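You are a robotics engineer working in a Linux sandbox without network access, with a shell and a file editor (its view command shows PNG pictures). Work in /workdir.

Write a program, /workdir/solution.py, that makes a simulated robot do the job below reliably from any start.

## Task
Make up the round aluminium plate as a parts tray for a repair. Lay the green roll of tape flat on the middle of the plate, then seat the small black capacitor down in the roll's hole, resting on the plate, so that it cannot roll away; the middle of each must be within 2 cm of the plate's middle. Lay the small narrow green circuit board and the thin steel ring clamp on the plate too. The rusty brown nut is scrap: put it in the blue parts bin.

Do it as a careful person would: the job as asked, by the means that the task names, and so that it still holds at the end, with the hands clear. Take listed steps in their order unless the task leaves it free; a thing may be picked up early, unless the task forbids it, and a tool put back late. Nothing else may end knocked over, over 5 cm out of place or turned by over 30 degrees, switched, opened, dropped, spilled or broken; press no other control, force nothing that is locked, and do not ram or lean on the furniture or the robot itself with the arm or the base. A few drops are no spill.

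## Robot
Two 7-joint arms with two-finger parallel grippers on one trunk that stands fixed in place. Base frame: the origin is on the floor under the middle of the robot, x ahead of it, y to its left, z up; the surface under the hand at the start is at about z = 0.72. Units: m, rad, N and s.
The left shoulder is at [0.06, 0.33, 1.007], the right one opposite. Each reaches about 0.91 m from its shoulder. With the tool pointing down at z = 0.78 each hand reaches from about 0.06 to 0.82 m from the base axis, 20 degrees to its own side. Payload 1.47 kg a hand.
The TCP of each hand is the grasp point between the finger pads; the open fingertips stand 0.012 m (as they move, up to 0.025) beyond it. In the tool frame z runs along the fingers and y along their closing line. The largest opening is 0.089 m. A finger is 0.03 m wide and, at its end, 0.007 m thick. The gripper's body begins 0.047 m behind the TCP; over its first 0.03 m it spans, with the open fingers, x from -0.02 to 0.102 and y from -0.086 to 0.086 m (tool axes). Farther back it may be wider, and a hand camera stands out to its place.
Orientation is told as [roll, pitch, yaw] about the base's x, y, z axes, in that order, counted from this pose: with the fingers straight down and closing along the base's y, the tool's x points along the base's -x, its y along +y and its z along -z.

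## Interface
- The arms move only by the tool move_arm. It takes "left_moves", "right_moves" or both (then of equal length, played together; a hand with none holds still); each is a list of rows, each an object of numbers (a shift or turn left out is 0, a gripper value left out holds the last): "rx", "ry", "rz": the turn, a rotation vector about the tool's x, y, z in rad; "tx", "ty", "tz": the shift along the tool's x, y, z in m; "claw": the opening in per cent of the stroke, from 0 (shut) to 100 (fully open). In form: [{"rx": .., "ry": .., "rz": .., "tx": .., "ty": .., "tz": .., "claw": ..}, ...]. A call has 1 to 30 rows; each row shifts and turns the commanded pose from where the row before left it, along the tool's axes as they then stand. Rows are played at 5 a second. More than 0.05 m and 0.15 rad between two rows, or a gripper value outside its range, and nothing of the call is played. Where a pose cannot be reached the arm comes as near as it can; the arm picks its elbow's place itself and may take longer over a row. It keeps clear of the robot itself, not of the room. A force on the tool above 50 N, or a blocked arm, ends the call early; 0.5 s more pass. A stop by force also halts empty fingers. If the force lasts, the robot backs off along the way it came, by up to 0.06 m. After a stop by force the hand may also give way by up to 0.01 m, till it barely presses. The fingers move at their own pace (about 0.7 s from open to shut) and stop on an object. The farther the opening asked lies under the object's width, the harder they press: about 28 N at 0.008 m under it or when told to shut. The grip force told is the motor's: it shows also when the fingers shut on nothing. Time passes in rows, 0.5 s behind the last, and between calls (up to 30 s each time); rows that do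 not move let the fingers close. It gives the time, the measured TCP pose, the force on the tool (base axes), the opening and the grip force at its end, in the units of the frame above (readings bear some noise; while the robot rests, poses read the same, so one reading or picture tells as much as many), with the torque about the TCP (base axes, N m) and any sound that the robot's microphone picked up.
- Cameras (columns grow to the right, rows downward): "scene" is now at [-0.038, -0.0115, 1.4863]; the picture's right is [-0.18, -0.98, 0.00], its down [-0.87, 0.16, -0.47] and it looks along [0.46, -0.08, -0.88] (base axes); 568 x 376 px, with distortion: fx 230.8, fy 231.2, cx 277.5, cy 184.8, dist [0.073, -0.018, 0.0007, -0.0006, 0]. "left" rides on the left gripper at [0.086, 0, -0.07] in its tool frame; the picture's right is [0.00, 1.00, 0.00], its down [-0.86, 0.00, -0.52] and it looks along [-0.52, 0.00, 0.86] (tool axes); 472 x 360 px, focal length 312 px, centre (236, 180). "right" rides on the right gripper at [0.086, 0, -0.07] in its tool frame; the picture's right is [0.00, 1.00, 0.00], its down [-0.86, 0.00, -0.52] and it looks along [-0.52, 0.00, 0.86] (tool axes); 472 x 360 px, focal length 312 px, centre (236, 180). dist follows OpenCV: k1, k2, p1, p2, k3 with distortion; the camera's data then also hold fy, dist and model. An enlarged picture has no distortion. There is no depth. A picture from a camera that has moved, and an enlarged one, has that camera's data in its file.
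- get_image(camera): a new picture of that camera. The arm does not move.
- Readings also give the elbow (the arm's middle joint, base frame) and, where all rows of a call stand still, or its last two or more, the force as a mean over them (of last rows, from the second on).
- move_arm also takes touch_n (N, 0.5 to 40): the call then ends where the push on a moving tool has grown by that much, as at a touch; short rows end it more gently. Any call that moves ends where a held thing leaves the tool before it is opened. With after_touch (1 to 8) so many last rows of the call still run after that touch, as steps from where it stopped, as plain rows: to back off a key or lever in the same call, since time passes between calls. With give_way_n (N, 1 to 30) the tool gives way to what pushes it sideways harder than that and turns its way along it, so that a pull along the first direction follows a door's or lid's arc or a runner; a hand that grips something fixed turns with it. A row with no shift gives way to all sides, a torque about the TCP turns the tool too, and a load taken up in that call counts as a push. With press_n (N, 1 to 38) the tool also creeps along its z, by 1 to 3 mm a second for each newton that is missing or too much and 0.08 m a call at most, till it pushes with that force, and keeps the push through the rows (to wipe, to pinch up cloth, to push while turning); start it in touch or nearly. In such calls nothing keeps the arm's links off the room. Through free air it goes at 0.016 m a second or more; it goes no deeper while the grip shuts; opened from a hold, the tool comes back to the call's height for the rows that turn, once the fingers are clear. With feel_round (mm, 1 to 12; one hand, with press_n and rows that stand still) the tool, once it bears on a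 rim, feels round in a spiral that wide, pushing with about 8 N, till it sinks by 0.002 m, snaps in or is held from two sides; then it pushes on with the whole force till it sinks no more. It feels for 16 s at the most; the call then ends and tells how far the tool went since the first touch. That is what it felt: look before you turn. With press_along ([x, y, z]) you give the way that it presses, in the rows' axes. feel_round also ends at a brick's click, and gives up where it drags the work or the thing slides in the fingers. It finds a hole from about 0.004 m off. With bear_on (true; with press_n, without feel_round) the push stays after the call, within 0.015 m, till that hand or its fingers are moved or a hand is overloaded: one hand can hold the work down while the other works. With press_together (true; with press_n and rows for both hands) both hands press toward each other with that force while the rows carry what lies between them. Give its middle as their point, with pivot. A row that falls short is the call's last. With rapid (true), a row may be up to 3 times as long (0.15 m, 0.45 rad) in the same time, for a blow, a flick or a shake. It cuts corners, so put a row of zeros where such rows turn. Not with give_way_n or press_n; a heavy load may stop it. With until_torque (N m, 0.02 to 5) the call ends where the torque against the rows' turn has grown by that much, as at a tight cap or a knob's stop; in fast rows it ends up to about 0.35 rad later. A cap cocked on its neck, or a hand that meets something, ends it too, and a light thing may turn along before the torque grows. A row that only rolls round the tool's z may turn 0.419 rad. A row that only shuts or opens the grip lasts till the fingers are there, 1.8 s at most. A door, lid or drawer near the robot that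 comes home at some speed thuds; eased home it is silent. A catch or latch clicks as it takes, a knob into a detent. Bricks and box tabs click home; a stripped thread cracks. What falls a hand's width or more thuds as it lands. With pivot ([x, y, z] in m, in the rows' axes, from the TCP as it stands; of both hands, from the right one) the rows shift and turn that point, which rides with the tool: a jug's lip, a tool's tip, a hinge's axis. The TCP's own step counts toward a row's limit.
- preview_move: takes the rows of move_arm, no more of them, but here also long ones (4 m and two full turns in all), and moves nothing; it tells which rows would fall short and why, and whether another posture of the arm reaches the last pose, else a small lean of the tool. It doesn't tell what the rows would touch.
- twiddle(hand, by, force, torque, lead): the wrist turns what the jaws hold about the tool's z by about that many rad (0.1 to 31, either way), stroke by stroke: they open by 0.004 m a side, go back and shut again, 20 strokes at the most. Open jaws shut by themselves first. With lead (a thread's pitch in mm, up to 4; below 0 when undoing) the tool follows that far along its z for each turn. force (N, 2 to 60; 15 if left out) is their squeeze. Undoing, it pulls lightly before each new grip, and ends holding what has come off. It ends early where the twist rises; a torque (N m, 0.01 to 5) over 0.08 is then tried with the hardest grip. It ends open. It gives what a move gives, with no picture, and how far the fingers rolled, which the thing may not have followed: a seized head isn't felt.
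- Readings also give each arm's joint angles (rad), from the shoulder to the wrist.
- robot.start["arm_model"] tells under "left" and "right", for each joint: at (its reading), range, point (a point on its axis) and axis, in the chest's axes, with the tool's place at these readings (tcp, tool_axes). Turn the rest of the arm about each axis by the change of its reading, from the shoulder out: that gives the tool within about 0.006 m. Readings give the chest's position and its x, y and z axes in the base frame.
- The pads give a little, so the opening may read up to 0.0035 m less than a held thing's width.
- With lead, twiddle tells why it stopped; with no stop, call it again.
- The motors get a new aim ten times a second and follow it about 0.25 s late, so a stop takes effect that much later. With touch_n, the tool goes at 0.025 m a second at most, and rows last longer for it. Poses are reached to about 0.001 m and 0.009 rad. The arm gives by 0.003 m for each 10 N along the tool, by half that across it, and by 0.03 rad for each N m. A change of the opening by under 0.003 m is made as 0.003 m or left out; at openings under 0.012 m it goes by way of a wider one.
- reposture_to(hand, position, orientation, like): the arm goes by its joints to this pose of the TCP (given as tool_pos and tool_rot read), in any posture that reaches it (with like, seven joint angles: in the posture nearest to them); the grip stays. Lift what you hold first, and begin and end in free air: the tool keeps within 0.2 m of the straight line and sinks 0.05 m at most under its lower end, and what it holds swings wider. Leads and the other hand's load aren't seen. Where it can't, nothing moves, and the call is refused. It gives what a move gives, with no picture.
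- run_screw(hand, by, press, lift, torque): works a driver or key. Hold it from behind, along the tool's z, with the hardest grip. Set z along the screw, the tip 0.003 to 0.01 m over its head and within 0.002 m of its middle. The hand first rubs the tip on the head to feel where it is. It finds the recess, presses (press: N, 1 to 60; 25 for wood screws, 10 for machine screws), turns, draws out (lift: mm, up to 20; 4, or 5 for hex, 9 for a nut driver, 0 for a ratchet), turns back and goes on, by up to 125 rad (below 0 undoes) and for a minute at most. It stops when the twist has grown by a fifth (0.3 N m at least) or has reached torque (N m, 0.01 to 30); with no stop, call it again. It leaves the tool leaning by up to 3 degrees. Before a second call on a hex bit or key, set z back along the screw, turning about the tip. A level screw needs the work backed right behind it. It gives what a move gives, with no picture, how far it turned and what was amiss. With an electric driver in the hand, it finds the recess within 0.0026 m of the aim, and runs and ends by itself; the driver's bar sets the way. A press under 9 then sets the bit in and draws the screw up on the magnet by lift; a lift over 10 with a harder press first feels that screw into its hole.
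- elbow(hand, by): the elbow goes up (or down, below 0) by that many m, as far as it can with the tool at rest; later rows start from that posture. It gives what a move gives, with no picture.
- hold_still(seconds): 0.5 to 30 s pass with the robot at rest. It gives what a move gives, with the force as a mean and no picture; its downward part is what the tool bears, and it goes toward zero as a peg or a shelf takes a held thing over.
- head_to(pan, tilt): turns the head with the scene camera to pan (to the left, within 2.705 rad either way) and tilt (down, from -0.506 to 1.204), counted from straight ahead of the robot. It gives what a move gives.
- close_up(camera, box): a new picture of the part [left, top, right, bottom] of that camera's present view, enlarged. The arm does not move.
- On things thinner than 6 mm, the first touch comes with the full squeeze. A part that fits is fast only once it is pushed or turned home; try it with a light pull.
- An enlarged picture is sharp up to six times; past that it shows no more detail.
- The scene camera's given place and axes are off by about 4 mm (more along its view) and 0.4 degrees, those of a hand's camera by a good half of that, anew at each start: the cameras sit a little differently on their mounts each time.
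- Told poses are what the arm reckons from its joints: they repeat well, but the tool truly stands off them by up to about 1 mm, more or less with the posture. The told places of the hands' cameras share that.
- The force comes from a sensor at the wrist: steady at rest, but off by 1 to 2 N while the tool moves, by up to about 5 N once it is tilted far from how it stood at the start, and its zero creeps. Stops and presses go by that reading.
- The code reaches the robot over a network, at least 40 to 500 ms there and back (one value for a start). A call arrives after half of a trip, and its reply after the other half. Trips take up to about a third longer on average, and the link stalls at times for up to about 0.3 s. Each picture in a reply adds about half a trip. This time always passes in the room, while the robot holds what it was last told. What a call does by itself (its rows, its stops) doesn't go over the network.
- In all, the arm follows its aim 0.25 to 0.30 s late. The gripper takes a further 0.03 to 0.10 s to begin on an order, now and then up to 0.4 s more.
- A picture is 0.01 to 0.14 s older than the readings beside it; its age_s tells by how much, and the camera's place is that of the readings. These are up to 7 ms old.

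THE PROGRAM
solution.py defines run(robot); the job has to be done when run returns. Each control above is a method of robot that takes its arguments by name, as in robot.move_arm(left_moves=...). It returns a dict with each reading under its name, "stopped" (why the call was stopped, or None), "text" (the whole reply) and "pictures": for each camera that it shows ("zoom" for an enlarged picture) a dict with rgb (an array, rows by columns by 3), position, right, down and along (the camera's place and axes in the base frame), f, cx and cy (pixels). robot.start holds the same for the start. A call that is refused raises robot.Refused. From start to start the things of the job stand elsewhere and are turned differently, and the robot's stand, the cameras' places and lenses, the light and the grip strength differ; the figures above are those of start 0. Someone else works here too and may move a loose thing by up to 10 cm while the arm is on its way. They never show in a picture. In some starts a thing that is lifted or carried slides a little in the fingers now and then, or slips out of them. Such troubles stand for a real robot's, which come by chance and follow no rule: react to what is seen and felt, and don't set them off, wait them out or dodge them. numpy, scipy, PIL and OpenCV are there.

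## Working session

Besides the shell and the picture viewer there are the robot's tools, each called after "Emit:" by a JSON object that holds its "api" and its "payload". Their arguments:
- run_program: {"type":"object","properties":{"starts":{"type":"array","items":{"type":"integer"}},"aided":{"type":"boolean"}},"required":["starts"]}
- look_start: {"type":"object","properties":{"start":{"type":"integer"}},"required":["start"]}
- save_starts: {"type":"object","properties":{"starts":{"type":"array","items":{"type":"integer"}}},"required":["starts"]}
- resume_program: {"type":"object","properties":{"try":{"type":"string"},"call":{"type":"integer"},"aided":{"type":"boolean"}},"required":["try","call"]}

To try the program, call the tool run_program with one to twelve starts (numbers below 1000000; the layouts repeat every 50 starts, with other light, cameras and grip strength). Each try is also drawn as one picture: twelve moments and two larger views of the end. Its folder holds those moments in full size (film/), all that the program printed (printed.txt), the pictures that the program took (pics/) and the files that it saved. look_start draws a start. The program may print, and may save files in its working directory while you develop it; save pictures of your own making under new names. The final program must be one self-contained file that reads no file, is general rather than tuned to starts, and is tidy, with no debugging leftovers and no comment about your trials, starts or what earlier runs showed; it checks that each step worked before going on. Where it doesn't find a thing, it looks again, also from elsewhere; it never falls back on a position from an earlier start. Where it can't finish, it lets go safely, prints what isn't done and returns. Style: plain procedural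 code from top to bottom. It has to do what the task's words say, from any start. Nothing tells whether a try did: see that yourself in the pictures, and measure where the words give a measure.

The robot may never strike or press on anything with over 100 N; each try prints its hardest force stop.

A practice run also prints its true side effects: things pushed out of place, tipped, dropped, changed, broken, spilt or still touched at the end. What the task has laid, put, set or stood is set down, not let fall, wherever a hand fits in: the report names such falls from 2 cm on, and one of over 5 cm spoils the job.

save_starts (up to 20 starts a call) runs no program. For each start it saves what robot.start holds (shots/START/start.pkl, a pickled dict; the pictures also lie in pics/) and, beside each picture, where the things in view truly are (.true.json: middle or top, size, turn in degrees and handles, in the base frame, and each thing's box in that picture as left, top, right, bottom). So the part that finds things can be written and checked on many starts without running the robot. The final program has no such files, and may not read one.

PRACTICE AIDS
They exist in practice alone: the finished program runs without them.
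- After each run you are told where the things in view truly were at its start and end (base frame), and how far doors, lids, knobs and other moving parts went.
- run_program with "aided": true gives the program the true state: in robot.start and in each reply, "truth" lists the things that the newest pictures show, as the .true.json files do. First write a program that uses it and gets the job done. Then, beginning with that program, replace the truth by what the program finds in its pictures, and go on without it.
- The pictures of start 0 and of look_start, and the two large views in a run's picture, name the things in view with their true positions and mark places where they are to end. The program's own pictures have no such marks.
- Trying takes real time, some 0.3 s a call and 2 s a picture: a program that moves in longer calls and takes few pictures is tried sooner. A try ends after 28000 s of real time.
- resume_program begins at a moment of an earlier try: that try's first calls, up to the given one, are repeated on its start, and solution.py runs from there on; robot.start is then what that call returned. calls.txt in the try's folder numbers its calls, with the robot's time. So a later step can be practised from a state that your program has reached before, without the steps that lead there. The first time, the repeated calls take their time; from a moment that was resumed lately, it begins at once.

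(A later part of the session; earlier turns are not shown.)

View /workdir/v/x.png

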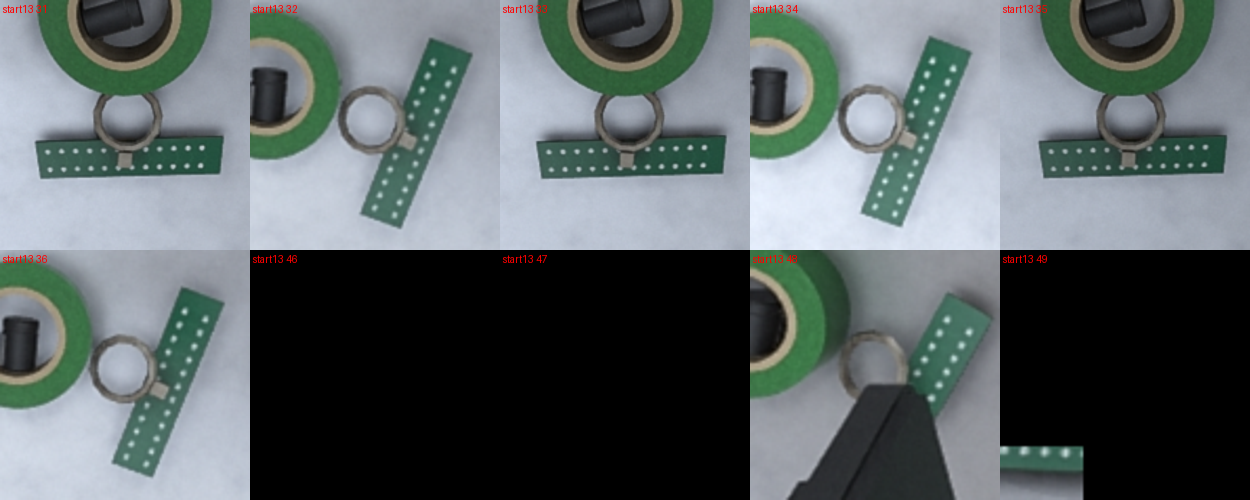

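```bash
cd /workdir && cat build.py && grep -n "LOOKS" -A14 dev/vision.py | head -80 && cat dev/clampev.py
```

```text
import sys,re,pickle
src=''.join(open('/workdir/dev/%s.py'%n).read() for n in('motion','vision','job'))
if sys.argv[1:]==['final']:
    src=''.join(l for l in src.splitlines(True) if '#DBG' not in l)
    src=re.sub(r'spy\((robot\..*)\)(\["pictures"\]\[camera\])',r'\1\2',src); src=re.sub(r'spy\((robot\..*)\)\n',r'\1\n',src)
    assert 'spy' not in src and 'log(' not in src.replace('np.log(','')
else:
    src+=open('/workdir/dev/debug.py').read()
    if sys.argv[1:]:
        F={}
        for a in sys.argv[1:]:
            n,f=a.split('='); s=pickle.load(open('/workdir/shots/%s/start.pkl'%n,'rb'))
            F[tuple(float(v) for v in list(s['left_tool_pos'])+list(s['right_tool_pos']))]=f
        assert len(F)==len(sys.argv)-1
        src+='FAULTS=%r\n'%F+open('/workdir/dev/faults.py').read()
open('/workdir/solution.py','w').write(src); compile(src,'solution.py','exec'); print(len(src.splitlines()),'lines')
119:LOOKS = {
120-    "tape": {"score": (0.3, 2), "bare": (0.25, 2)},
121-    "board": {"score": (0.42, 2), "bare": (0.3, 2), "warm": (-2, 0.03)},
122-    "flipped board": {"score": (0.6, 2), "bare": (0.55, 2), "warm": (0.14, 2)},
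123-    "capacitor": {"score": (0.42, 2), "bare": (0.5, 2), "warm": (-0.15, 0.085), "green": (-1, 0.08)},
124-    "nut": {"score": (0.55, 2), "bare": (0.5, 2), "warm": (0.085, 0.5), "green": (-1, 0.08)},
125-    "upright nut": {"score": (0.55, 2), "bare": (0.5, 2), "warm": (0.085, 0.5), "green": (-1, 0.08)},
126-    "clamp": {"score": (0.27, 2), "bare": (0.45, 2)},
127-    "plate": {"score": (0.4, 2)},
128-    "bin": {"score": (0.4, 2)},
129-}
130-# The height over the bench at which each thing shows best.
131-LEVELS = {"tape": 0.017, "board": 0.007, "capacitor": 0.007, "nut": 0.007, "clamp": 0.002,
132-          "plate": PLATE_RIM, "bin": 0.11}
133-
--
303:    return [f for f in found if all(low < f[key] < high for key, (low, high) in LOOKS[f["shape"]].items())]
import sys,glob,pickle,numpy as np,cv2
from multiprocessing import Pool
def log(*a):pass
def note(n,p,f): NOTE[:]=f
NOTE=[]
exec(open('/workdir/dev/motion.py').read()); exec(open(sys.argv[1]).read())
def one(run):
    try: D=pickle.load(open(run+'/data.pkl','rb'))
    except Exception: return []
    rows=[]
    for i,d in enumerate(D):
        if not isinstance(d,dict) or 'found' not in d or 'clamp' not in d.get('truth',{}): continue
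        if 'clamp' not in [n for n,_ in d['found']]: continue
        p=dict(d['pic']); p['clear']=p['clear'].astype(np.float32); t=d['truth']['clamp']; c=np.array(t['centre'])
        state['things']={}
        if d.get('plate') is not None: state['things']['plate']={'xy':d['plate']}
        if 'tape' in d['truth']: state['things']['tape']={'xy':np.array(d['truth']['tape']['centre'][:2]),'floor':d['truth']['tape']['centre'][2]-0.0095}
        uv=project(p,c); h,w=p['rgb'].shape[:2]
        vis=15<uv[0]<w-15 and 15<uv[1]<h-15 and p['clear'][int(uv[1]),int(uv[0])]>0.5 and c[2]<0.735 and abs(t['tilt'])<20
        insp=d['camera']!='scene' and p['f']>400
        ok=find_in(p,'clamp',*((d['plate'],0.16) if insp else (None,0.55) if d['camera']=='scene' else (c[:2] if vis else None,0.2)))
        true=[f for f in NOTE if apart(f['xy'],c)<0.012]
        onplate=d.get('plate') is not None and apart(c,d['plate'])<0.14
        rows.append(dict(run=run[-12:],i=i,cam=d['camera'],insp=insp,vis=vis,onplate=onplate,glare=float((p['rgb'][...,1:].max(2)>250).mean()),
            score=max([f['score'] for f in true],default=0),hit=any(apart(f['xy'],c)<0.012 for f in ok),
            err=min([apart(f['xy']+0.0033*unit(f['yaw']),c) for f in ok if apart(f['xy'],c)<0.012],default=np.nan),
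            false=[(f['xy'].round(3).tolist(),round(f['score'],2)) for f in ok if apart(f['xy'],c)>0.012]))
    return rows
if __name__=='__main__':
    runs=[r for g in sys.argv[3:] for r in sorted(glob.glob('/workdir/runs/'+g+'*'))]
    R=sum(Pool(4).map(one,runs),[]); pickle.dump(R,open(sys.argv[2],'wb'))
    for lab,sel in(('inspect on plate',lambda r:r['insp'] and r['onplate'] and r['vis']),('hand other',lambda r:not r['insp'] and r['cam']!='scene' and r['vis']),('scene',lambda r:r['cam']=='scene' and r['vis'])):
        S=[r for r in R if sel(r)]; print(lab,len(S),'miss',sum(not r['hit'] for r in S),'score pct',np.percentile([r['score'] for r in S],[1,5,25,50]).round(2),'err',(1000*np.nanpercentile([r['err'] for r in S],[50,95,100])).round(1))
        if lab!='scene': print([(r['run'],r['i'],round(r['score'],2),round(r['glare'],2)) for r in S if r['score']<0.4][:30])
    F=[r for r in R if r['false']]; print('false: hand',[(r['run'],r['i'],r['false']) for r in F if r['cam']!='scene'][:20],'scene',sum(r['cam']=='scene' for r in F))
```

```bash
cd /workdir && cat dev/job.py
```

```text
# ---------------------------------------------------------------- keeping track of things
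PARTS = ("tape", "capacitor", "board", "clamp", "nut")
BENCH_VIEWS = [(x, y) for y in (0.02, 0.4) for x in (0.3, 0.52, 0.74)]
SWEEP = [("left", (0.36, 0.45)), ("left", (0.6, 0.35)), ("left", (0.36, 0.15)), ("left", (0.68, 0.08)),
         ("right", (0.42, -0.05)), ("right", (0.42, -0.35))]


def update(name, pictures, centre=None, half=0.55):
    """Note the likeliest place of a thing in these pictures; False if they do not show it."""
    found = [f for picture in pictures for f in find_in(picture, name, centre, half)]
    found = [f for f in found if f["xy"][0] > 0.1 and min(apart(f["xy"], s) for s in SHOULDER.values()) < 0.89]
    doubt = lambda f: sum(0.3 for other, xy in state["vain"] if other == name and apart(xy, f["xy"]) < 0.02)
    merit = lambda f: f["score"] + 0.3 * f["bare"] + 0.02 * (f["shape"] == name) - doubt(f)
    if found:
        state["things"][name] = max(found, key=merit)
    return bool(found)


def survey(robot, names):
    """Look over the bench with the head, both hands out of the way; also map the bulky things at the rear."""
    for hand in sorted(state["out"]):
        park(robot, hand)
    photo(robot, "scene")
    pictures = [zoom(robot, "scene", at((0.43, -0.15), TABLE), 1.0)]
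    for name in {"plate", "bin"} & set(names):
        update(name, pictures)
    pictures += [zoom(robot, "scene", at(xy, TABLE), 0.52) for xy in BENCH_VIEWS]
    for name in set(names) - {"plate", "bin"}:
        update(name, pictures)
    wide = zoom(robot, "scene", at((0.75, 0.2), TABLE), 1.2)
    rear = plan_view(wide, TABLE, np.array([0.8, 0.15]), np.array([0.3, 0.6]), 0.004)
    black = ((rear["dark"] > 0.9) & (np.abs(rear["warm"]) < 0.3)).astype(np.float32)
    bulky = cv2.dilate(cv2.erode(black, np.ones((5, 5))), np.ones((11, 11)))
    state["rear"] = dict(rear, bulky=cv2.GaussianBlur(bulky, (0, 0), 2.5))
    cv2.imwrite('bulky.png', (np.hstack([rear['dark'], state['rear']['bulky']]) * 255).astype(np.uint8))  #DBG
    log('survey', {n: (t['xy'].round(3), round(t['score'], 2), err(n)) for n, t in state['things'].items() if n in names})  #DBG


def overlook(robot, xy, height, hand=None):
    """Look down on xy from high up; returns the hand that did and its picture, or None."""
    poses = []
    for side in [hand] if hand else SIDE:
        for turn in (0.6, 1.5, 2.4):
            for lean in (0.35, 0.2, 0.0, -0.2):
                yaw = bearing(side, xy) + SIDE[side] * turn
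                eye, view = axes(yaw, lean) @ CAMERA_PLACE, axes(yaw, lean) @ CAMERA_VIEW
                position = at(xy - eye[:2] + view[:2] * (height + eye[2]) / view[2], TABLE + height)
                if in_reach(side, position, yaw, lean):
                    cost = 0.1 * turn - lean + (0.0 if side in state["out"] else 0.5 - 0.05 * SIDE[side])
                    poses.append((cost, side, position, yaw, lean))
    for _, side, position, yaw, lean in sorted(poses, key=lambda pose: pose[0])[:2]:
        if state["out"] == {side}:
            rise(robot, side, TABLE + 0.15)
        if travel(robot, side, position, yaw, lean):
            return side, photo(robot, side)
    return None


def search(robot, name):
    """Find a thing that is not where it was: from above that place, from the head, then along the bench."""
    log('  search', name)  #DBG
    lost = state["things"].pop(name, None)
    places = [(None, lost["xy"])] if lost else []
    for hand, xy in places + [("head", None)] + SWEEP:
        if hand == "head":
            survey(robot, [name])
        else:
            looked = overlook(robot, np.array(xy), 0.2 if name == "clamp" else 0.3, hand)
            if looked:
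                update(name, [looked[1]])
        if name in state["things"]:
            return True
    return False


def follow(robot, name):
    """See from the head whether someone has moved the plate or the bin, and if so go by its new place."""
    old = state["things"][name]
    update(name, [zoom(robot, "scene", at(old["xy"], TABLE + 0.03), 0.8)], old["xy"], 0.32)
    shift = state["things"][name]["xy"] - old["xy"]
    if np.linalg.norm(shift) < 0.04:
        state["things"][name] = old
        return False
    log('  !! follow', name, shift)  #DBG
    for part in state["done"] - {"nut"} if name == "plate" else ():
        state["things"][part]["xy"] = state["things"][part]["xy"] + shift
    return True


def discs(name):
    """A thing's footprint as discs (middle, radius)."""
    thing = state["things"][name]
    if name == "board":
        return [(thing["xy"] + along * unit(thing["yaw"]), 0.012) for along in np.linspace(-0.034, 0.034, 7)]
    if name == "clamp":
        return [(thing["xy"], 0.016), (thing["xy"] + 0.018 * unit(thing["yaw"]), 0.006)]
    return [(thing["xy"], {"tape": TAPE_RADIUS, "plate": PLATE_RADIUS}.get(name, 0.0125))]


def overlap(points, names, margin):
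    """How far the points reach into the footprints of the named things, widened by a margin."""
    depths = [radius + margin - np.linalg.norm(points - middle, axis=-1).min()
              for name in names if name in state["things"] for middle, radius in discs(name)]
    return max(depths + [0.0])


def lies_on_plate(name):
    """Whether all of a part lies inside the plate's rim, and not on another part."""
    middle = state["things"]["plate"]["xy"]
    inside = all(apart(xy, middle) + radius < PLATE_RADIUS - 0.005 for xy, radius in discs(name))
    return inside and overlap(np.array([xy for xy, _ in discs(name)]), state["done"] - {name, "nut"}, 0.006) == 0


def capacitor_in_hole(picture):
    """Whether the tape's hole, seen from above, shows something black and not just the bright plate."""
    tape = state["things"]["tape"]
    view = plan_view(picture, tape["floor"] + 0.012, tape["xy"], 0.1)
    points = tape["xy"] + np.array([p for p in grid(0.013, 0.001) if np.hypot(*p) < 0.013])
    black = (sample(view, "dark", points) > 0.75) & (sample(view, "warm", points) < 0.14)
    log('    hole black %.2f' % black.mean())  #DBG
    return black.mean() > 0.15


def measure(robot, name):
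    """Measure the plate or the bin from straight above; returns the hand that looked and its picture, or None."""
    for _ in range(4):
        if name not in state["things"] and not search(robot, name):
            return None
        expected = state["things"][name]["xy"]
        looked = overlook(robot, expected, 0.3) if name == "plate" else overlook(robot, expected, 0.36, "right")
        if not (looked and update(name, [looked[1]], expected, 0.35)):
            search(robot, name)
        elif apart(state["things"][name]["xy"], expected) < 0.04:
            log('  measure', name, err(name))  #DBG
            return looked
    return None


def inspect_plate(robot):
    """See what lies on the plate, and note which steps hold."""
    things, done = state["things"], state["done"]
    looked = measure(robot, "plate")
    done &= {"nut"}
    if looked is None:
        return
    middle = things["plate"]["xy"]
    picture = zoom(robot, looked[0], at(middle, TABLE), 0.32)
    shown = [name for name in ("tape", "board", "clamp") if update(name, [picture], middle, 0.16)]
    if "tape" in shown and apart(things["tape"]["xy"], middle) < 0.008:
        done.add("tape")
    if "tape" in shown and apart(things["tape"]["xy"], middle) < 0.11 and capacitor_in_hole(picture):
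        things["capacitor"] = dict(things["tape"], shape="capacitor")
        done.add("capacitor")
    for name in ("board", "clamp"):
        if name in shown and lies_on_plate(name):
            done.add(name)
    log('  plate', err('plate'), {n: (round(things[n]['score'], 2), round(apart(things[n]['xy'], middle), 3), err(n)) for n in shown}, sorted(done))  #DBG


def inspect_bin(robot):
    """See whether the nut lies on the bin's blue floor."""
    looked = measure(robot, "bin")
    if looked is None:
        return
    the_bin = state["things"]["bin"]
    view = plan_view(looked[1], TABLE + 0.01, the_bin["xy"], 0.2)
    ground = np.array([the_bin["xy"] + u * unit(the_bin["yaw"]) + v * unit(the_bin["yaw"] + np.pi / 2)
                       for u, v in grid(0.096, 0.002) if abs(v) < 0.058])
    other_colour = (sample(view, "blue", ground) < 0.2) & (sample(view, "seen", ground) > 0.5)
    log('  bin', err('bin'), 'area mm2', other_colour.sum() * 4)  #DBG
    if other_colour.sum() * 0.002 ** 2 > 0.0001:
        state["done"].add("nut")


# ---------------------------------------------------------------- picking up
# The ways to pinch each shape: yaw of the hand against the shape's, width, height of the part,
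# height of the fingertips over the ground, how far askew the fingers may close, and a cost.
# The capacitor is held high, so that it reaches into the tape's hole when the fingers rest on the tape.
GRIPS = {
    "tape": [(0.0, 0.062, 0.010, 0.003, 0.0, 0.0)],
    "capacitor": [(np.pi / 2, 0.022, 0.012, 0.007, 0.0, 0.0), (0.0, 0.016, 0.008, 0.003, 0.0, 0.9)],
    "board": [(0.0, 0.020, 0.006, 0.0005, 1.05, 0.0)],
    "flipped board": [(0.0, 0.018, 0.002, 0.0003, 0.5, 0.0)],
    "clamp": [(0.0, 0.031, 0.002, 0.0003, 0.0, 0.0)],
    "nut": [(np.pi / 6, 0.021, 0.007, 0.001, 0.0, 0.0)],
    "upright nut": [(np.pi / 2, 0.012, 0.012, 0.003, 0.0, 0.0), (0.0, 0.024, 0.012, 0.003, 0.0, 0.6)],
}
# The body of the hand, in tool axes, as sections (x, half width, z) and as points on them.
HAND_SECTIONS = [(0.115, 0.025, -0.05), (0.068, 0.04, -0.05), (0.02, 0.086, -0.05), (-0.03, 0.07, -0.06),
                 (-0.05, 0.04, -0.13), (-0.05, 0.04, -0.22)]
HAND_HULL = np.array([(x, y, z) for x, half, z in HAND_SECTIONS for y in np.linspace(-half, half, 5)])
HOVER = 0.09


def finger_marks(xy, yaw, opening):
    """Where the two fingers come down."""
    return np.array([xy + along * unit(yaw) + side * (opening / 2 + out) * unit(yaw + np.pi / 2)
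                     for along in (-FINGER_HALF, 0, FINGER_HALF) for side in (1, -1) for out in (0.0, 0.009)])


def crowding(position, yaw, lean):
    """A cost for the hand's body coming near the bulky things at the rear or the bin; infinite if it meets the bin."""
    hull = position + HAND_HULL @ axes(yaw, lean).T
    cost = 1.5 * (sample(state["rear"], "bulky", hull[:, :2]) * sample(state["rear"], "seen", hull[:, :2])).max()
    the_bin = state["things"].get("bin")
    if the_bin is not None:
        flat = (hull[:, :2] - the_bin["xy"]) @ np.c_[unit(the_bin["yaw"]), unit(the_bin["yaw"] + np.pi / 2)]
        gap = np.c_[np.abs(flat) - BIN_SIZE[:2] / 2, hull[:, 2] - TABLE - BIN_SIZE[2]].max(1).min()
        cost += 150 * max(0.0, 0.025 - gap) if gap > 0.008 else np.inf
    return cost


def failures(part):
    """The hand's yaws in the tries that have failed where this part lies."""
    return [yaw for place, yaw in state["failed"] if apart(place, part["xy"]) < 0.01]


def grasps(name, hand):
    """All the ways in which a hand could take a part where it lies, each with a cost."""
    part = state["things"][name]
    period = SHAPES[part["shape"]][1]
    others = [other for other in PARTS + ("plate",) if not overlap(part["xy"], [other], 0.006)]
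    for turn, width, height, clear, most_skew, cost in GRIPS[part["shape"]]:
        square = part["yaw"] + turn
        for yaw in yaws_for(hand, part["xy"], square, np.pi / 24):
            skew = abs(wrap(yaw - square, period)) if period else 0.0
            lug = abs(np.sin(yaw - square)) if name == "clamp" else 0.0
            for shift in (0.0, 0.007, -0.007) if skew < most_skew + 0.01 else ():
                xy = part["xy"] + shift * unit(yaw)
                for lean in np.arange(0.0, 0.95, 0.05):
                    slope = max(np.tan(lean), 1e-3)
                    inset = min(FINGER_HALF, 0.5 * (height - clear) * (1 / slope - slope))
                    corner = axes(yaw, lean) @ [-FINGER_HALF, 0, tip_length(width)]
                    position = at(xy + inset * unit(yaw), part["floor"] + clear) - corner
                    if in_reach(hand, position, yaw, lean) and in_reach(hand, position + [0, 0, HOVER], yaw, lean):
                        break
                else:
                    continue
                wrist = twist(hand, xy, yaw)
                across = width / np.cos(skew) + min(2 * FINGER_HALF, height * (1 / slope + slope)) * np.tan(skew)
                opening = across + 0.012 * lug + (0.02 if name == "tape" else 0.014)
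                if opening > STROKE + 0.004 or (lean > 0.3 and wrist > 1.5 and (hand == "right" or wrist < 2.85)):
                    continue
                marks = finger_marks(xy, yaw, opening)
                clutter = (sample(part["view"], "seen", marks) - sample(part["view"], "bare", marks)).mean()
                uphill = max(0.0, max(map(floor_at, marks)) - part["floor"]) if "plate" not in others else 0.0
                repeats = sum(abs(wrap(yaw - tried, np.pi)) < 0.4 for tried in failures(part))
                awkward = 2 * skew + 2 * lean + 0.1 * wrist + max(0.0, lug - 0.5) + 60 * abs(shift)
                cramped = 1.5 * clutter + 150 * (overlap(marks, others, 0.003) + uphill) + crowding(position, yaw, lean)
                price = cost + awkward + cramped + 0.5 * repeats
                yield {"name": name, "hand": hand, "position": position, "yaw": yaw, "lean": lean, "width": width,
                       "clear": clear, "uphill": uphill, "opening": min(opening, STROKE), "cost": price}


def change(last, grasp):
    """A cost for going over from one grasp to another."""
    if last is None:
        return 0.0
    return 0.5 if grasp["hand"] != last["hand"] else 0.3 * min(1.5, abs(grasp["yaw"] - last["yaw"]))


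def choose_grasp(name, last, loyalty):
    """The best grasp, with a liking for the last one chosen. Only the right hand reaches the bin."""
    liking = {"left": 5.0, "right": 0.0} if name == "nut" else {"left": 0.0, "right": 0.3}
    options = [grasp for hand in SIDE for grasp in grasps(name, hand) if grasp["cost"] < np.inf]
    if name == "nut" and any(g["hand"] == "left" and g["lean"] < 0.2 for g in options):
        options = [g for g in options if g["lean"] < (0.2 if g["hand"] == "left" else 0.01)]
    return min(options, key=lambda g: g["cost"] + liking[g["hand"]] + loyalty * change(last, g), default=None)


def drift(robot, hand, part):
    """Look at a part again from close by; how far off it seems, or None if it no longer lies as it did."""
    new = fit(plan_view(photo(robot, hand), part["floor"], part["xy"], 0.07), part["shape"], part["xy"], part["floor"])
    period = SHAPES[part["shape"]][1]
    turned = abs(wrap(new["yaw"] - part["yaw"], period)) if period else 0.0
    log('    again', part['shape'], '%.2f' % new['score'], 'moved %.1f mm %.2f' % (1000 * apart(new["xy"], part["xy"]), turned))  #DBG
    still = new["score"] > 0.25 and apart(new["xy"], part["xy"]) < 0.004 and turned < 0.3
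    return new["xy"] - part["xy"] if still else None


def approach(robot, name):
    """Bring open fingers just over a part that is seen to lie still; returns the grasp, or None."""
< truncated lines 285-369 >
...11 < apart(dropped, middle) < 0.25:
        return False
    view = plan_view(zoom(robot, "scene", at(dropped, TABLE), 0.5), TABLE, dropped, 0.2)
    side = np.arctan2(dropped[1] - middle[1], dropped[0] - middle[0])
    pushes = []
    for turn in (side - 0.5, side + 0.5):
        spot = middle + (PLATE_RADIUS + 0.018) * unit(turn)
        bare = sample(view, "bare", spot + 0.01 * unit(turn) + grid(0.025, 0.005)).mean()
        for hand in SIDE:
            for yaw in yaws_for(hand, spot, turn + np.pi / 2, np.pi):
                cost = crowding(at(spot, TABLE + 0.03), yaw, 0.0) + apart(spot, SHOULDER[hand]) - 3 * bare
                if cost < np.inf and in_reach(hand, at(spot, TABLE + 0.085), yaw, 0.0):
                    pushes.append((cost, hand, spot, turn, yaw))
    if not pushes:
        return False
    _, hand, spot, turn, yaw = min(pushes, key=lambda push: push[0])
    log('  !! shift plate', name, hand, spot, yaw)  #DBG
    if travel(robot, hand, at(spot, TABLE + 0.085), yaw, 0.0):
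        set_fingers(robot, hand, 0.0)
        if feel_down(robot, hand, spot, TABLE + 0.012 + tip_length(0.0)) is None:
            for inward in (0.038, 0.03):
                move(robot, hand, at(spot - inward * unit(turn), tool_pose(hand)[0][2]), step=0.005)
    inspect_plate(robot)
    return True


def pinch(robot, hold):
    """Feel for the ground beside a part, close the fingers on it and lift it a little; True if it is held."""
    hand, name, lean = hold["hand"], hold["name"], hold["lean"]
    part = state["things"][name]
    touch = feel_down(robot, hand, hold["position"], part["floor"] + hold["uphill"] + tip_depth(hold["opening"], lean))
    ground = part["floor"] if touch is None else touch - tip_depth(opening_of(hand), lean)
    log('  floor', ground, part['floor'], 'uphill %.4f' % hold['uphill'], state['reading'][hand + '_joint angles'])  #DBG
    if ground > part["floor"] + hold["uphill"] + 0.0045:
        return False
    floor = min(ground, part["floor"] + 0.001)
    tips = max(ground + 0.0003, floor + hold["clear"])
    move(robot, hand, at(hold["position"], tips + tip_depth(hold["width"], lean)))
    state["hold"] = hold
    set_fingers(robot, hand, hold["width"] - 0.009)
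    position = tool_pose(hand)[0]
    hold["hang"] = position[2] - floor
    hold["ahead"] = (hold["xy"] - position[:2]) @ unit(hold["yaw"])
    # Tape that is near the middle with the capacitor in it is barely lifted, so that it takes the capacitor along.
    slide = name == "tape" and "capacitor" in state["done"] and apart(part["xy"], state["things"]["plate"]["xy"]) < 0.05
    hold["level"] = floor + 0.004 if slide else max(TABLE + 0.033, floor + 0.02)
    log('  width', opening_of(hand), state['reading'][hand + '_grasp_force'], 'ahead %.4f' % hold['ahead'])  #DBG
    return (holds(hold) and opening_of(hand) < hold["width"] + 0.008
            and move(robot, hand, at(position, hold["level"] + hold["hang"]), step=0.01) and holds(hold))


def pick(robot, name):
    """Take a part up; returns the hold, or None with the hand empty and drawn up."""
    hold = approach(robot, name)
    if hold is None:
        return None
    if hemmed_in(name):
        pull_clear(robot, hold["hand"], name)
    elif pinch(robot, hold):
        return hold
    log('  !! pick failed', opening_of(hold['hand']), state['reading']['stopped'])  #DBG
    state["failed"].append((hold["xy"], hold["yaw"]))
    let_go(robot)
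    rise(robot, hold["hand"], TABLE + 0.1)
    return None


# ---------------------------------------------------------------- setting down
def tcp_over(hold, xy, yaw, level):
    """Where the TCP stands when the held part is over xy with its underside at this level."""
    return at(xy - hold["ahead"] * unit(yaw), level + hold["hang"])


def carry(robot, hold, xy, yaw, level=None):
    """Bring the held part over xy; True if it got there and is still held."""
    goal = tcp_over(hold, xy, yaw, level or hold["level"])
    return move(robot, hold["hand"], goal, yaw, step=0.02 if hold["name"] == "capacitor" else 0.03) and holds(hold)


def lower(robot, hold, xy, floor, slack=0.0045):
    """Lower the held part onto xy; True if it came to rest no more than the slack over that floor."""
    goal = tcp_over(hold, xy, tool_pose(hold["hand"])[1], floor)
    touch = feel_down(robot, hold["hand"], goal, goal[2])
    log('  lower', hold['name'], 'touch %s mm' % (touch and round(1000 * (touch - goal[2]), 1)), opening_of(hold['hand']))  #DBG
    hold["resting"] = touch is not None
    return touch is not None and touch < goal[2] + slack and holds(hold)


def let_go(robot):
    """Open the fingers, first setting down what they still hold in the air, and draw the hand up."""
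    hold = state.pop("hold", None)
    if hold is None:
        return
    hand, name = hold["hand"], hold["name"]
    position, yaw, _, _ = tool_pose(hand)
    xy = position[:2] + hold.get("ahead", 0.0) * unit(yaw)
    if not holds(hold):
        log('  !! LOST', name, position, state['reading']['stopped'])  #DBG
        state["dropped"][name] = xy
    elif "hang" in hold and not hold.get("resting"):
        lower(robot, hold, xy, floor_at(xy))
    set_fingers(robot, hand, max(hold["width"], opening_of(hand)) + (0.016 if name == "tape" else 0.009))
    rise(robot, hand, tool_pose(hand)[0][2] + 0.02, step=0.007)
    rise(robot, hand, TABLE + (0.19 if passes_bin(position, position) else 0.1))
    state["things"][name] = dict(state["things"][name], xy=xy, floor=floor_at(xy))


def choose_place(hold):
    """Where on the plate the held part goes, and the hand's yaw there; None if out of reach."""
    name, hand, things = hold["name"], hold["hand"], state["things"]
    middle, (here, yaw_now, _, _) = things["plate"]["xy"], tool_pose(hand)
    others = [other for other in PARTS if other != name]
    places = []
    for yaw in yaws_for(hand, middle, yaw_now, np.pi / 12):
        if name in ("tape", "capacitor"):
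            spots = [middle if name == "tape" else things["tape"]["xy"]]
        else:
            out = 0.07 * unit(yaw + np.pi / 2) if name == "board" else 0.068 * unit(yaw)
            spots = [middle + out, middle - out]
        for xy in spots:
            position = tcp_over(hold, xy, yaw, floor_at(xy))
            if not all(in_reach(hand, position + [0, 0, up], yaw, hold["lean"]) for up in (0.0, 0.06)):
                continue
            cost = 0.2 * abs(yaw - yaw_now) + crowding(position, yaw, hold["lean"])
            if name != "capacitor":
                cost += 50 * overlap(finger_marks(xy, yaw, hold["width"] + 0.012), others, 0.006)
            if name in ("board", "clamp"):
                body = xy + np.outer(np.linspace(-1, 1, 5) * (0.035 if name == "board" else 0.012), unit(yaw))
                cost += 100 * overlap(body, others, 0.022) + 8 * overlap(np.linspace(here[:2], xy, 30), ["tape"], 0.02)
            places.append((cost, xy, yaw))
    return min(places, key=lambda place: place[0])[1:] if places else None


def aim_at_hole(robot, hand):
    """With the capacitor over the tape, see where the tape truly is; True if it is right below."""
    old = state["things"]["tape"]["xy"]
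    picture = photo(robot, hand)
    if not update("tape", [picture], old, 0.1):
        log('    tape not seen')  #DBG
        update("tape", [zoom(robot, "scene", at(old, TABLE), 0.45)], old, 0.16)
        return False
    log('    hole %.2f' % state['things']['tape']['score'], 'off %.1f' % (1000 * apart(state["things"]["tape"]["xy"], old)), err('tape'))  #DBG
    return apart(state["things"]["tape"]["xy"], old) < 0.004


def lay_on_plate(robot, name):
    """Pick a part, set it down in its place on the plate, and inspect the plate."""
    hold = pick(robot, name)
    nudges = [0.0, 0.007, -0.007] if name == "capacitor" else [0.0]
    for attempt in range(7 if hold else 0):
        place = choose_place(hold)
        if place is None:
            break
        xy, yaw = place
        hold["resting"] = False
        if not carry(robot, hold, xy, yaw):
            break
        if name == "capacitor":
            if not aim_at_hole(robot, hold["hand"]):
                continue
            xy = state["things"]["tape"]["xy"]
        elif attempt == 0 and follow(robot, "plate"):
            continue
        floor = floor_at(xy) + (TAPE_HEIGHT - hold["clear"] if name == "capacitor" else 0.0)
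        # A capacitor that has slid in the fingers may catch on the tape: then try a little to either side.
        if lower(robot, hold, xy + nudges.pop(0) * unit(yaw), floor) or not holds(hold) or not nudges:
            break
        rise(robot, hold["hand"], hold["level"] + hold["hang"])
        hold["resting"] = False
    let_go(robot)
    inspect_plate(robot)


def pass_to_right_hand(robot, hold):
    """Set the nut down on a bare stretch of bench that the right hand reaches."""
    middle = state["things"]["plate"]["xy"]
    view = plan_view(zoom(robot, "scene", at(middle + [0, 0.15], TABLE), 0.8), TABLE, middle, 0.4, 0.002)
    ring = np.concatenate([circle(radius, 0)[:, :2] for radius in (0.0, 0.02, 0.04, 0.06)])
    spots = [xy for xy in middle + grid(0.3, 0.015) if apart(xy, middle) > PLATE_RADIUS + 0.04 and xy[1] > middle[1]
             and all(0.27 < apart(xy, shoulder) < 0.66 for shoulder in SHOULDER.values())]
    if spots:
        remote = lambda p: abs(p[0] - middle[0]) + apart(p, middle)
        xy = max(spots, key=lambda p: sample(view, "bare", p + ring).mean() - 0.2 * remote(p))
        yaw = min(yaws_for(hold["hand"], xy, hold["yaw"], 0.2), key=lambda a: abs(a - hold["yaw"]))
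        log('  relay', xy, sample(view, "bare", xy + ring).mean())  #DBG
        if carry(robot, hold, xy, yaw):
            lower(robot, hold, xy, TABLE)
    let_go(robot)


def last_low_point(start):
    """The point on the plate where the nut, coming from start, rises to the bin without passing over the parts."""
    middle, goal = state["things"]["plate"]["xy"], state["things"]["bin"]["xy"]
    points = [middle + 0.1 * unit(turn) for turn in TURNS if apart(middle + 0.1 * unit(turn), goal) > 0.27]
    way = lambda point: np.r_[np.linspace(start, point, 30), np.linspace(point, goal, 30)]
    over_parts = lambda point: 4 * overlap(way(point), ["tape"], 0.03) + overlap(way(point), ["board", "clamp"], 0.02)
    return min(points, key=lambda point: over_parts(point) + 0.3 * apart(point, goal), default=start)


def put_in_bin(robot, hold):
    """Carry the nut low till near the bin, over its wall, and down to its floor."""
    hand, over = hold["hand"], TABLE + BIN_SIZE[2] + 0.025
    for attempt in range(4):
        the_bin = state["things"]["bin"]
        yaws = yaws_for(hand, the_bin["xy"], the_bin["yaw"], np.pi)
        reaches = lambda a: in_reach(hand, tcp_over(hold, the_bin["xy"] + 0.035 * unit(a), a, over), a, hold["lean"])
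        yaw = min(yaws, key=lambda a: abs(a - tool_pose(hand)[1]) + 10 * (not reaches(a)))
        xy = the_bin["xy"] + 0.035 * unit(yaw)
        here = tool_pose(hand)[0][:2]
        hold["resting"] = False
        if attempt == 0 and apart(here, the_bin["xy"]) > 0.38:
            carry(robot, hold, last_low_point(here), yaw)
        lifted = holds(hold) and rise(robot, hand, over + hold["hang"]) and holds(hold)
        if not (lifted and carry(robot, hold, xy, yaw, over)):
            break
        if attempt == 0 and follow(robot, "bin"):
            continue
        view = plan_view(photo(robot, hand), TABLE + BIN_SIZE[2], the_bin["xy"], 0.2, 0.0015)
        seen = fit(view, "bin", the_bin["xy"], TABLE)
        log('    bin held %.2f' % seen['score'], (1000 * (seen['xy'] - the_bin['xy'])).round(1), round(wrap(seen['yaw'] - the_bin['yaw'], np.pi), 2))  #DBG
        if seen["score"] > 0.25 and abs((seen["xy"] - the_bin["xy"]) @ unit(yaw + np.pi / 2)) > 0.007:
            state["things"]["bin"] = seen
        elif lower(robot, hold, xy, TABLE + 0.004, 0.014) or not holds(hold):
            break
    let_go(robot)


def scrap_nut(robot):
    """Take the nut a stage on: to where the right hand reaches it, or into the bin."""
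    hold = pick(robot, "nut")
    if hold and hold["hand"] == "left":
        pass_to_right_hand(robot, hold)
    elif hold:
        put_in_bin(robot, hold)
        inspect_bin(robot)
        if "nut" not in state["done"]:
            search(robot, "nut")


# ---------------------------------------------------------------- the job
STEPS = {"tape": "the tape is not on the middle of the plate", "capacitor": "the capacitor is not in the tape's hole",
         "board": "the circuit board is not on the plate", "clamp": "the ring clamp is not on the plate",
         "nut": "the nut is not in the bin"}
TRIES = 9


def do_job(robot):
    """Work on the first step that does not hold yet, till all hold or their tries are used up."""
    things, done = state["things"], state["done"]
    for hand in ("right", "left"):
        park(robot, hand)
    state["reading"] = robot.head_to(pan=0.15, tilt=1.0)
    survey(robot, ("plate", "bin") + PARTS)
    measure(robot, "bin")
    inspect_plate(robot)
    tries = dict.fromkeys(PARTS, TRIES)
    while "plate" in things:
        possible = {"capacitor": "tape" in done, "nut": "bin" in things}
        waiting = [name for name in PARTS if name not in done and tries[name] > 0 and possible.get(name, True)]
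        if not waiting:
            return
        name = waiting[0]
        tries[name] -= 1
        log(name, 'try', TRIES - tries[name], 't=%.0f' % state['reading']['time_s'])  #DBG
        found = name in things or search(robot, name)
        if (not found or len(failures(things[name])) > 2) and shift_plate(robot, name):
            continue
        if not found:
            tries[name] = min(tries[name] - 2, 1)
        elif name != "nut":
            lay_on_plate(robot, name)
        else:
            scrap_nut(robot)
            if "nut" in done or tries["nut"] <= 0:
                inspect_plate(robot)


def run(robot):
    state.clear()
    state.update(
        reading=robot.start,  # the robot's newest readings
        things={},  # where each thing was last found
        done=set(),  # the steps that were seen to hold
        out=set(),  # the hands that are over the bench
        frames={},  # each camera's last whole picture
        mounts={hand: (0.15, np.zeros(3)) for hand in SIDE},  # each hand camera's alignment: score and shift
        vain=[],  # places where a thing was sought in vain
        failed=[],  # places and yaws of grasps that failed
        dropped={},  # where a part slipped out of the fingers
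    )
    try:
        do_job(robot)
    except robot.Refused as refusal:
        print("The robot refused a call:", refusal)
    let_go(robot)
    for hand in sorted(state["out"]):
        park(robot, hand)
    for name, complaint in STEPS.items():
        if name not in state["done"]:
            print("Not done:", complaint)
```

```bash
cd /workdir && sed -n 225,310p dev/vision.py; sed -n 283,372p dev/job.py; ls runs | wc -l; ls runs | tail -20
```

```text
    return best


def floor_at(xy):
    """The height of what a thing at xy rests on: the bench, or the shallow dish of the plate."""
    plate = state["things"].get("plate")
    if plate is None or apart(xy, plate["xy"]) > PLATE_RADIUS:
        return TABLE
    radii, heights = [0.09, 0.107, 0.132, PLATE_RADIUS], [0.002, 0.005, 0.012, PLATE_RIM]
    return TABLE + float(np.interp(apart(xy, plate["xy"]), radii, heights))


def fit(view, shape, xy, floor):
    """Fit a shape that stands on this floor near xy, from coarse to fine."""
    period = SHAPES[shape][1]
    gap, span = {"clamp": (0.0017, 0.009), "plate": (0.007, 0.035), "bin": (0.008, 0.05)}.get(shape, (0.0025, 0.009))
    yaws = np.arange(0, period, 0.12) if period else [0.0]
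    _, xy, yaw = best_pose(view, shape, xy, floor, yaws, grid(span, 0.6 * gap), (gap,))
    for step, turn in ((0.25 * gap, 0.04), (0.07 * gap, 0.012)):
        yaws = yaw + turn * np.arange(-2, 3) if period else [0.0]
        _, xy, yaw = best_pose(view, shape, xy, floor, yaws, grid(4 * step, step), (0.3 * gap, 0.7 * gap))
    score = best_pose(view, shape, xy, floor, [yaw], np.zeros((1, 2)), (0.8 * gap,))[0]
    return {"shape": shape, "xy": xy, "floor": floor, "yaw": yaw, "score": score, "view": view}


def peaks(view, name, cue, count):
    """The places where a patch of this cue, of the thing's size, stands out most from its surroundings."""
    pitch = {"plate": 0.006, "bin": 0.006, "clamp": 0.001}.get(name, 0.002)
    size = {"plate": 0.18, "bin": 0.18, "board": 0.056, "tape": 0.046}.get(name, 0.024)
    scale = view["pitch"] / pitch
    small = cv2.resize(view[cue] * view["seen"], None, fx=scale, fy=scale, interpolation=cv2.INTER_AREA)
    x, y = np.meshgrid(*[np.arange(-round(size / pitch), round(size / pitch) + 1) * pitch] * 2, indexing="ij")
    if name == "board":
        bars = [(np.abs(x * np.cos(a) + y * np.sin(a)), np.abs(y * np.cos(a) - x * np.sin(a))) for a in TURNS[:24:2]]
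        kernels = [((u < 0.042) & (v < 0.009), (u < 0.052) & (v < 0.02) & ((u > 0.045) | (v > 0.012))) for u, v in bars]
    else:
        r = np.hypot(x, y)
        rings = {"tape": (0.02, 0.031), "clamp": (0.012, 0.0155), "plate": (0.09, 0.145), "bin": (0, 0.11)}
        inner, outer = rings.get(name, (0, 0.009))
        hole = r < (0.85 * inner if name in ("tape", "clamp") else 0)
        kernels = [((r >= inner) & (r < outer), hole | ((r > 1.15 * outer) & (r < size)))]
    weights = [(inside / inside.sum() - around / around.sum()).astype(np.float32) for inside, around in kernels]
    response = np.max([cv2.filter2D(small, -1, weight, borderType=cv2.BORDER_REPLICATE) for weight in weights], 0)
    found = []
    while len(found) < count and response.max() > 0.15:
        row, column = np.unravel_index(response.argmax(), response.shape)
        found.append(view["origin"] + (np.array([row, column]) + 0.5) * pitch - view["pitch"] / 2)
        cv2.circle(response, (int(column), int(row)), int(size / pitch * 0.8), 0, -1)
    return found


def recognise(view, shape, xy):
    """Fit a shape at xy, and measure its colour and how much bare ground lies round it."""
    thing = fit(view, shape, xy, TABLE if shape in ("plate", "bin") else floor_at(xy))
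    tape = state["things"].get("tape")
    if tape and shape not in ("plate", "bin", "tape") and apart(thing["xy"], tape["xy"]) < TAPE_RADIUS + 0.006:
        # There is no room for it beside the tape, so it lies on top, and nearer to the camera than it seemed.
        nearer = (view["eye"][:2] - thing["xy"]) * TAPE_HEIGHT / (view["eye"][2] - TABLE)
        thing = fit(view, shape, thing["xy"] + nearer, tape["floor"] + TAPE_HEIGHT)
    rim, outward = (a[:96] for a in outline(view, shape, thing["xy"], thing["floor"], thing["yaw"]))
    around = rim + 0.008 * outward
    thing["bare"] = float(sample(view, "bare", around).sum() / max(sample(view, "seen", around).sum(), 48))
    thing["warm"] = float(np.median(sample(view, "warm", rim - 0.0018 * outward)))
    thing["green"] = float(np.median(sample(view, "green", rim - 0.0025 * outward)))
    if shape == "clamp":
        foot = at(thing["xy"], thing["floor"])
        lug = sum(sample(view, "steel", on_map(view, foot + circle(radius, 0.004))) for radius in (0.0175, 0.02))
        thing["yaw"] = TURNS[np.argmax(lug + np.roll(lug, 1) + np.roll(lug, -1))]
    return thing


def find_in(picture, name, centre=None, half=0.55):
    """All places in a picture that look like the thing, whichever way up it lies."""
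    large = name in ("plate", "bin")
    view = plan_view(picture, TABLE + LEVELS[name], centre, half, 0.0015 if large else None)
    found = [recognise(view, shape, xy) for shape in SHAPES if shape.endswith(name)
             for xy in peaks(view, name, SHAPES[shape][0], 2 if large else 8)]
    note(name, picture, found)  #DBG
    return [f for f in found if all(low < f[key] < high for key, (low, high) in LOOKS[f["shape"]].items())]
def approach(robot, name):
    """Bring open fingers just over a part that is seen to lie still; returns the grasp, or None."""
    grasp, doubted = None, None
    # A part may seem to lie differently from each side, so the later looks keep to the side they are on.
    for loyalty in (1, 1, 1, 4, 4, 4, 4, 4):
        if name not in state["things"] and not search(robot, name):
            return None
        hover = choose_grasp(name, grasp, loyalty)
        if hover is None:
            log('  no grasp', state['things'][name]['xy'])  #DBG
            state["vain"].append((name, state["things"][name]["xy"]))
            search(robot, name)
            return None
        hand, expected = hover["hand"], state["things"][name]["xy"]
        if not travel(robot, hand, hover["position"] + [0, 0, HOVER], hover["yaw"], hover["lean"]):
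            state["failed"].append((expected, hover["yaw"]))
            return None
        if not update(name, [photo(robot, hand)], expected, 0.2):
            state["failed"].append((expected, hover["yaw"]))
            state["vain"].append((name, expected))
            if not search(robot, name):
                return None
            continue
        grasp = choose_grasp(name, hover, loyalty)
        log('    hover', name, '%.2f' % state['things'][name]['score'], err(name), grasp and (grasp['hand'], 'yaw %.2f lean %.2f cost %.2f open %.3f w %.3f' % (grasp['yaw'], grasp['lean'], grasp['cost'], grasp['opening'], grasp['width'])))  #DBG
        if (not grasp or grasp["hand"] != hand or apart(grasp["position"], hover["position"]) > 0.03
                or abs(grasp["yaw"] - hover["yaw"]) > 0.35):
            continue
        part = state["things"][name]
        low = at(grasp["position"], part["floor"] + 0.027 + tip_depth(grasp["opening"], grasp["lean"]))
        if not move(robot, hand, low, grasp["yaw"], grasp["lean"], grasp["opening"]):
            continue
        # The close look can be fooled by reflections; a part seen twice in the same place from above lies still.
        shift = np.zeros(2) if doubted and apart(doubted["xy"], part["xy"]) < 0.002 else drift(robot, hand, part)
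        if shift is not None:
            grasp["position"][:2] += shift / 2
            return dict(grasp, xy=part["xy"] + shift / 2)
        doubted = part
    return None


def holds(hold):
    """Whether the fingers are still kept apart by the part."""
    return opening_of(hold["hand"]) > hold["width"] - 0.0065


def hemmed_in(name):
    """Whether a small part reaches under the plate's rim, or lies by the plate where a pinch has just failed."""
    part, middle = state["things"][name], state["things"]["plate"]["xy"]
    out = apart(part["xy"], middle)
    under_rim = out > PLATE_RADIUS - 0.005 and overlap(middle, [name], PLATE_RADIUS - 0.002) > 0
    return name != "tape" and (under_rim or (out < PLATE_RADIUS + 0.045 and len(failures(part)) % 2 == 1))


def pull_clear(robot, hand, name):
    """Draw a part along under the tips of the shut fingers: to the open floor of the plate, or away from its rim."""
    part, middle = state["things"][name], state["things"]["plate"]["xy"]
    out = apart(part["xy"], middle)
    side = np.arctan2(part["xy"][1] - middle[1], part["xy"][0] - middle[0])
    on_plate = out < PLATE_RADIUS - 0.005
    first, last = (max(out, TAPE_RADIUS + 0.013), 0.075) if on_plate else (max(out, PLATE_RADIUS + 0.018), 0.22)
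    ways = [np.linspace(middle + first * unit(side), middle + last * unit(side + aside / last), 12)
            for aside in (0.0, 0.025, -0.025, 0.05, -0.05, 0.075, -0.075)]
    way = min(ways, key=lambda points: sum(overlap(xy, set(PARTS) - {name}, 0.03) for xy in points))
    height = SHAPES[part["shape"]][2][0][0][:, 2].max() + tip_length(0.0)
    room = lambda a: sum(crowding(at(xy, TABLE + height), a, 0.0) for xy in way)
    yaws = [a for a in yaws_for(hand, way[0], side + np.pi / 2, np.pi) if room(a) < np.inf]
    if not yaws:
        return
    yaw = min(yaws, key=lambda a: abs(a - tool_pose(hand)[1]))
    rise(robot, hand, TABLE + 0.085)
    log('  !! pull clear', name, 'r %.3f -> %.3f' % (out, apart(way[-1], middle)), way[0].round(3), way[-1].round(3))  #DBG
    if move(robot, hand, at(way[0], TABLE + 0.085), yaw, 0.0, 0.0):
        touch = feel_down(robot, hand, way[0], floor_at(way[0]) + height)
        log('    touch', touch and round(1000 * (touch - floor_at(way[0]) - height), 1))  #DBG
        if touch is not None:
            poses = [(at(xy, touch - 0.0012 + floor_at(xy) - floor_at(way[0])), yaw, 0.0) for xy in way]
            play(robot, hand, rows_through(hand, poses))
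            log('    pulled', state['reading']['stopped'], tool_pose(hand)[0], poses[-1][0], state['reading'][hand + '_ft_force'])  #DBG
            state["things"][name] = dict(part, xy=part["xy"] + way[-1] - way[0], floor=floor_at(way[-1]))


def shift_plate(robot, name):
    """Push the plate a little way off a part that was dropped by its rim, and may lie under it or lean on it."""
    middle = state["things"]["plate"]["xy"]
    dropped = state["dropped"].pop(name, middle)
    if not 0.11 < apart(dropped, middle) < 0.25:
        return False
    view = plan_view(zoom(robot, "scene", at(dropped, TABLE), 0.5), TABLE, dropped, 0.2)
    side = np.arctan2(dropped[1] - middle[1], dropped[0] - middle[0])
164
028_start40
028_start41
028_start42
028_start43
028_start44
028_start45
028_start46
029_start46
030_start1
030_start10
030_start12
030_start13
030_start14
030_start16
030_start2
030_start4
030_start5
030_start6
030_start8
030_start9
```

```bash
cd /workdir && sed 's/"clamp": {"score": (0.27, 2), "bare": (0.45, 2)}/"clamp": {"score": (0.27, 2), "bare": (0.3, 2)}/' dev/vision.py > /tmp/vision_b.py && diff dev/vision.py /tmp/vision_b.py; ls runs | cut -c1-3 | sort -u | tr '\n' ' '; echo; time python3 dev/clampev.py dev/vision.py /tmp/a.pkl 030 027 026 025 2>&1 | cut -c1-1200; time python3 dev/clampev.py /tmp/vision_b.py /tmp/b.pkl 030 027 026 025 2>&1 | cut -c1-1200
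```

```text
126c126
<     "clamp": {"score": (0.27, 2), "bare": (0.45, 2)},
---
>     "clamp": {"score": (0.27, 2), "bare": (0.3, 2)},
003 004 005 006 007 008 009 010 011 012 013 014 015 016 017 018 019 020 021 022 023 024 025 026 027 028 029 030 
inspect on plate 86 miss 2 score pct [0.45 0.57 0.65 0.71] err [1.4 3.2 3.8]
[('/027_start81', 42, 0, 0.86)]
hand other 174 miss 64 score pct [0.54 0.54 0.56 0.65] err [1.5 2.7 3.8]
[]
scene 134 miss 57 score pct [0.   0.   0.13 0.52] err [ 5.9 10.3 12.7]
false: hand [] scene 24
inspect on plate 86 miss 1 score pct [0.45 0.57 0.65 0.71] err [1.4 3.2 3.8]
[('/027_start81', 42, 0, 0.86)]
hand other 174 miss 0 score pct [0.54 0.54 0.56 0.65] err [2.1 3.9 4.3]
[]
scene 134 miss 53 score pct [0.   0.   0.13 0.52] err [ 6.1 10.2 12.7]
false: hand [] scene 24
real	0m49.467s
user	1m34.225s
sys	0m2.099s

real	0m51.979s
user	1m34.238s
sys	0m1.619s
```

```bash
cd /workdir && time python3 dev/clampev.py /tmp/vision_b.py /tmp/b2.pkl 024 023 022 021 020 019 018 2>&1 | cut -c1-1500; time python3 dev/clampev.py dev/vision.py /tmp/a2.pkl 024 023 022 021 020 019 018 2>&1 | cut -c1-1500
```

```text
inspect on plate 64 miss 0 score pct [0.5  0.54 0.66 0.72] err [1.5 2.9 3.1]
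[]
hand other 40 miss 0 score pct [0.58 0.65 0.7  0.75] err [0.9 2.8 2.9]
[]
scene 111 miss 52 score pct [0.   0.   0.   0.49] err [ 4.4 10.3 12.7]
false: hand [] scene 29
inspect on plate 64 miss 0 score pct [0.5  0.54 0.66 0.72] err [1.5 2.9 3.1]
[]
hand other 40 miss 0 score pct [0.58 0.65 0.7  0.75] err [0.9 2.8 2.9]
[]
scene 111 miss 52 score pct [0.   0.   0.   0.49] err [ 4.4 10.3 12.7]
false: hand [] scene 29
real	0m38.611s
user	1m12.951s
sys	0m2.258s

real	0m40.898s
user	1m15.759s
sys	0m1.444s
```

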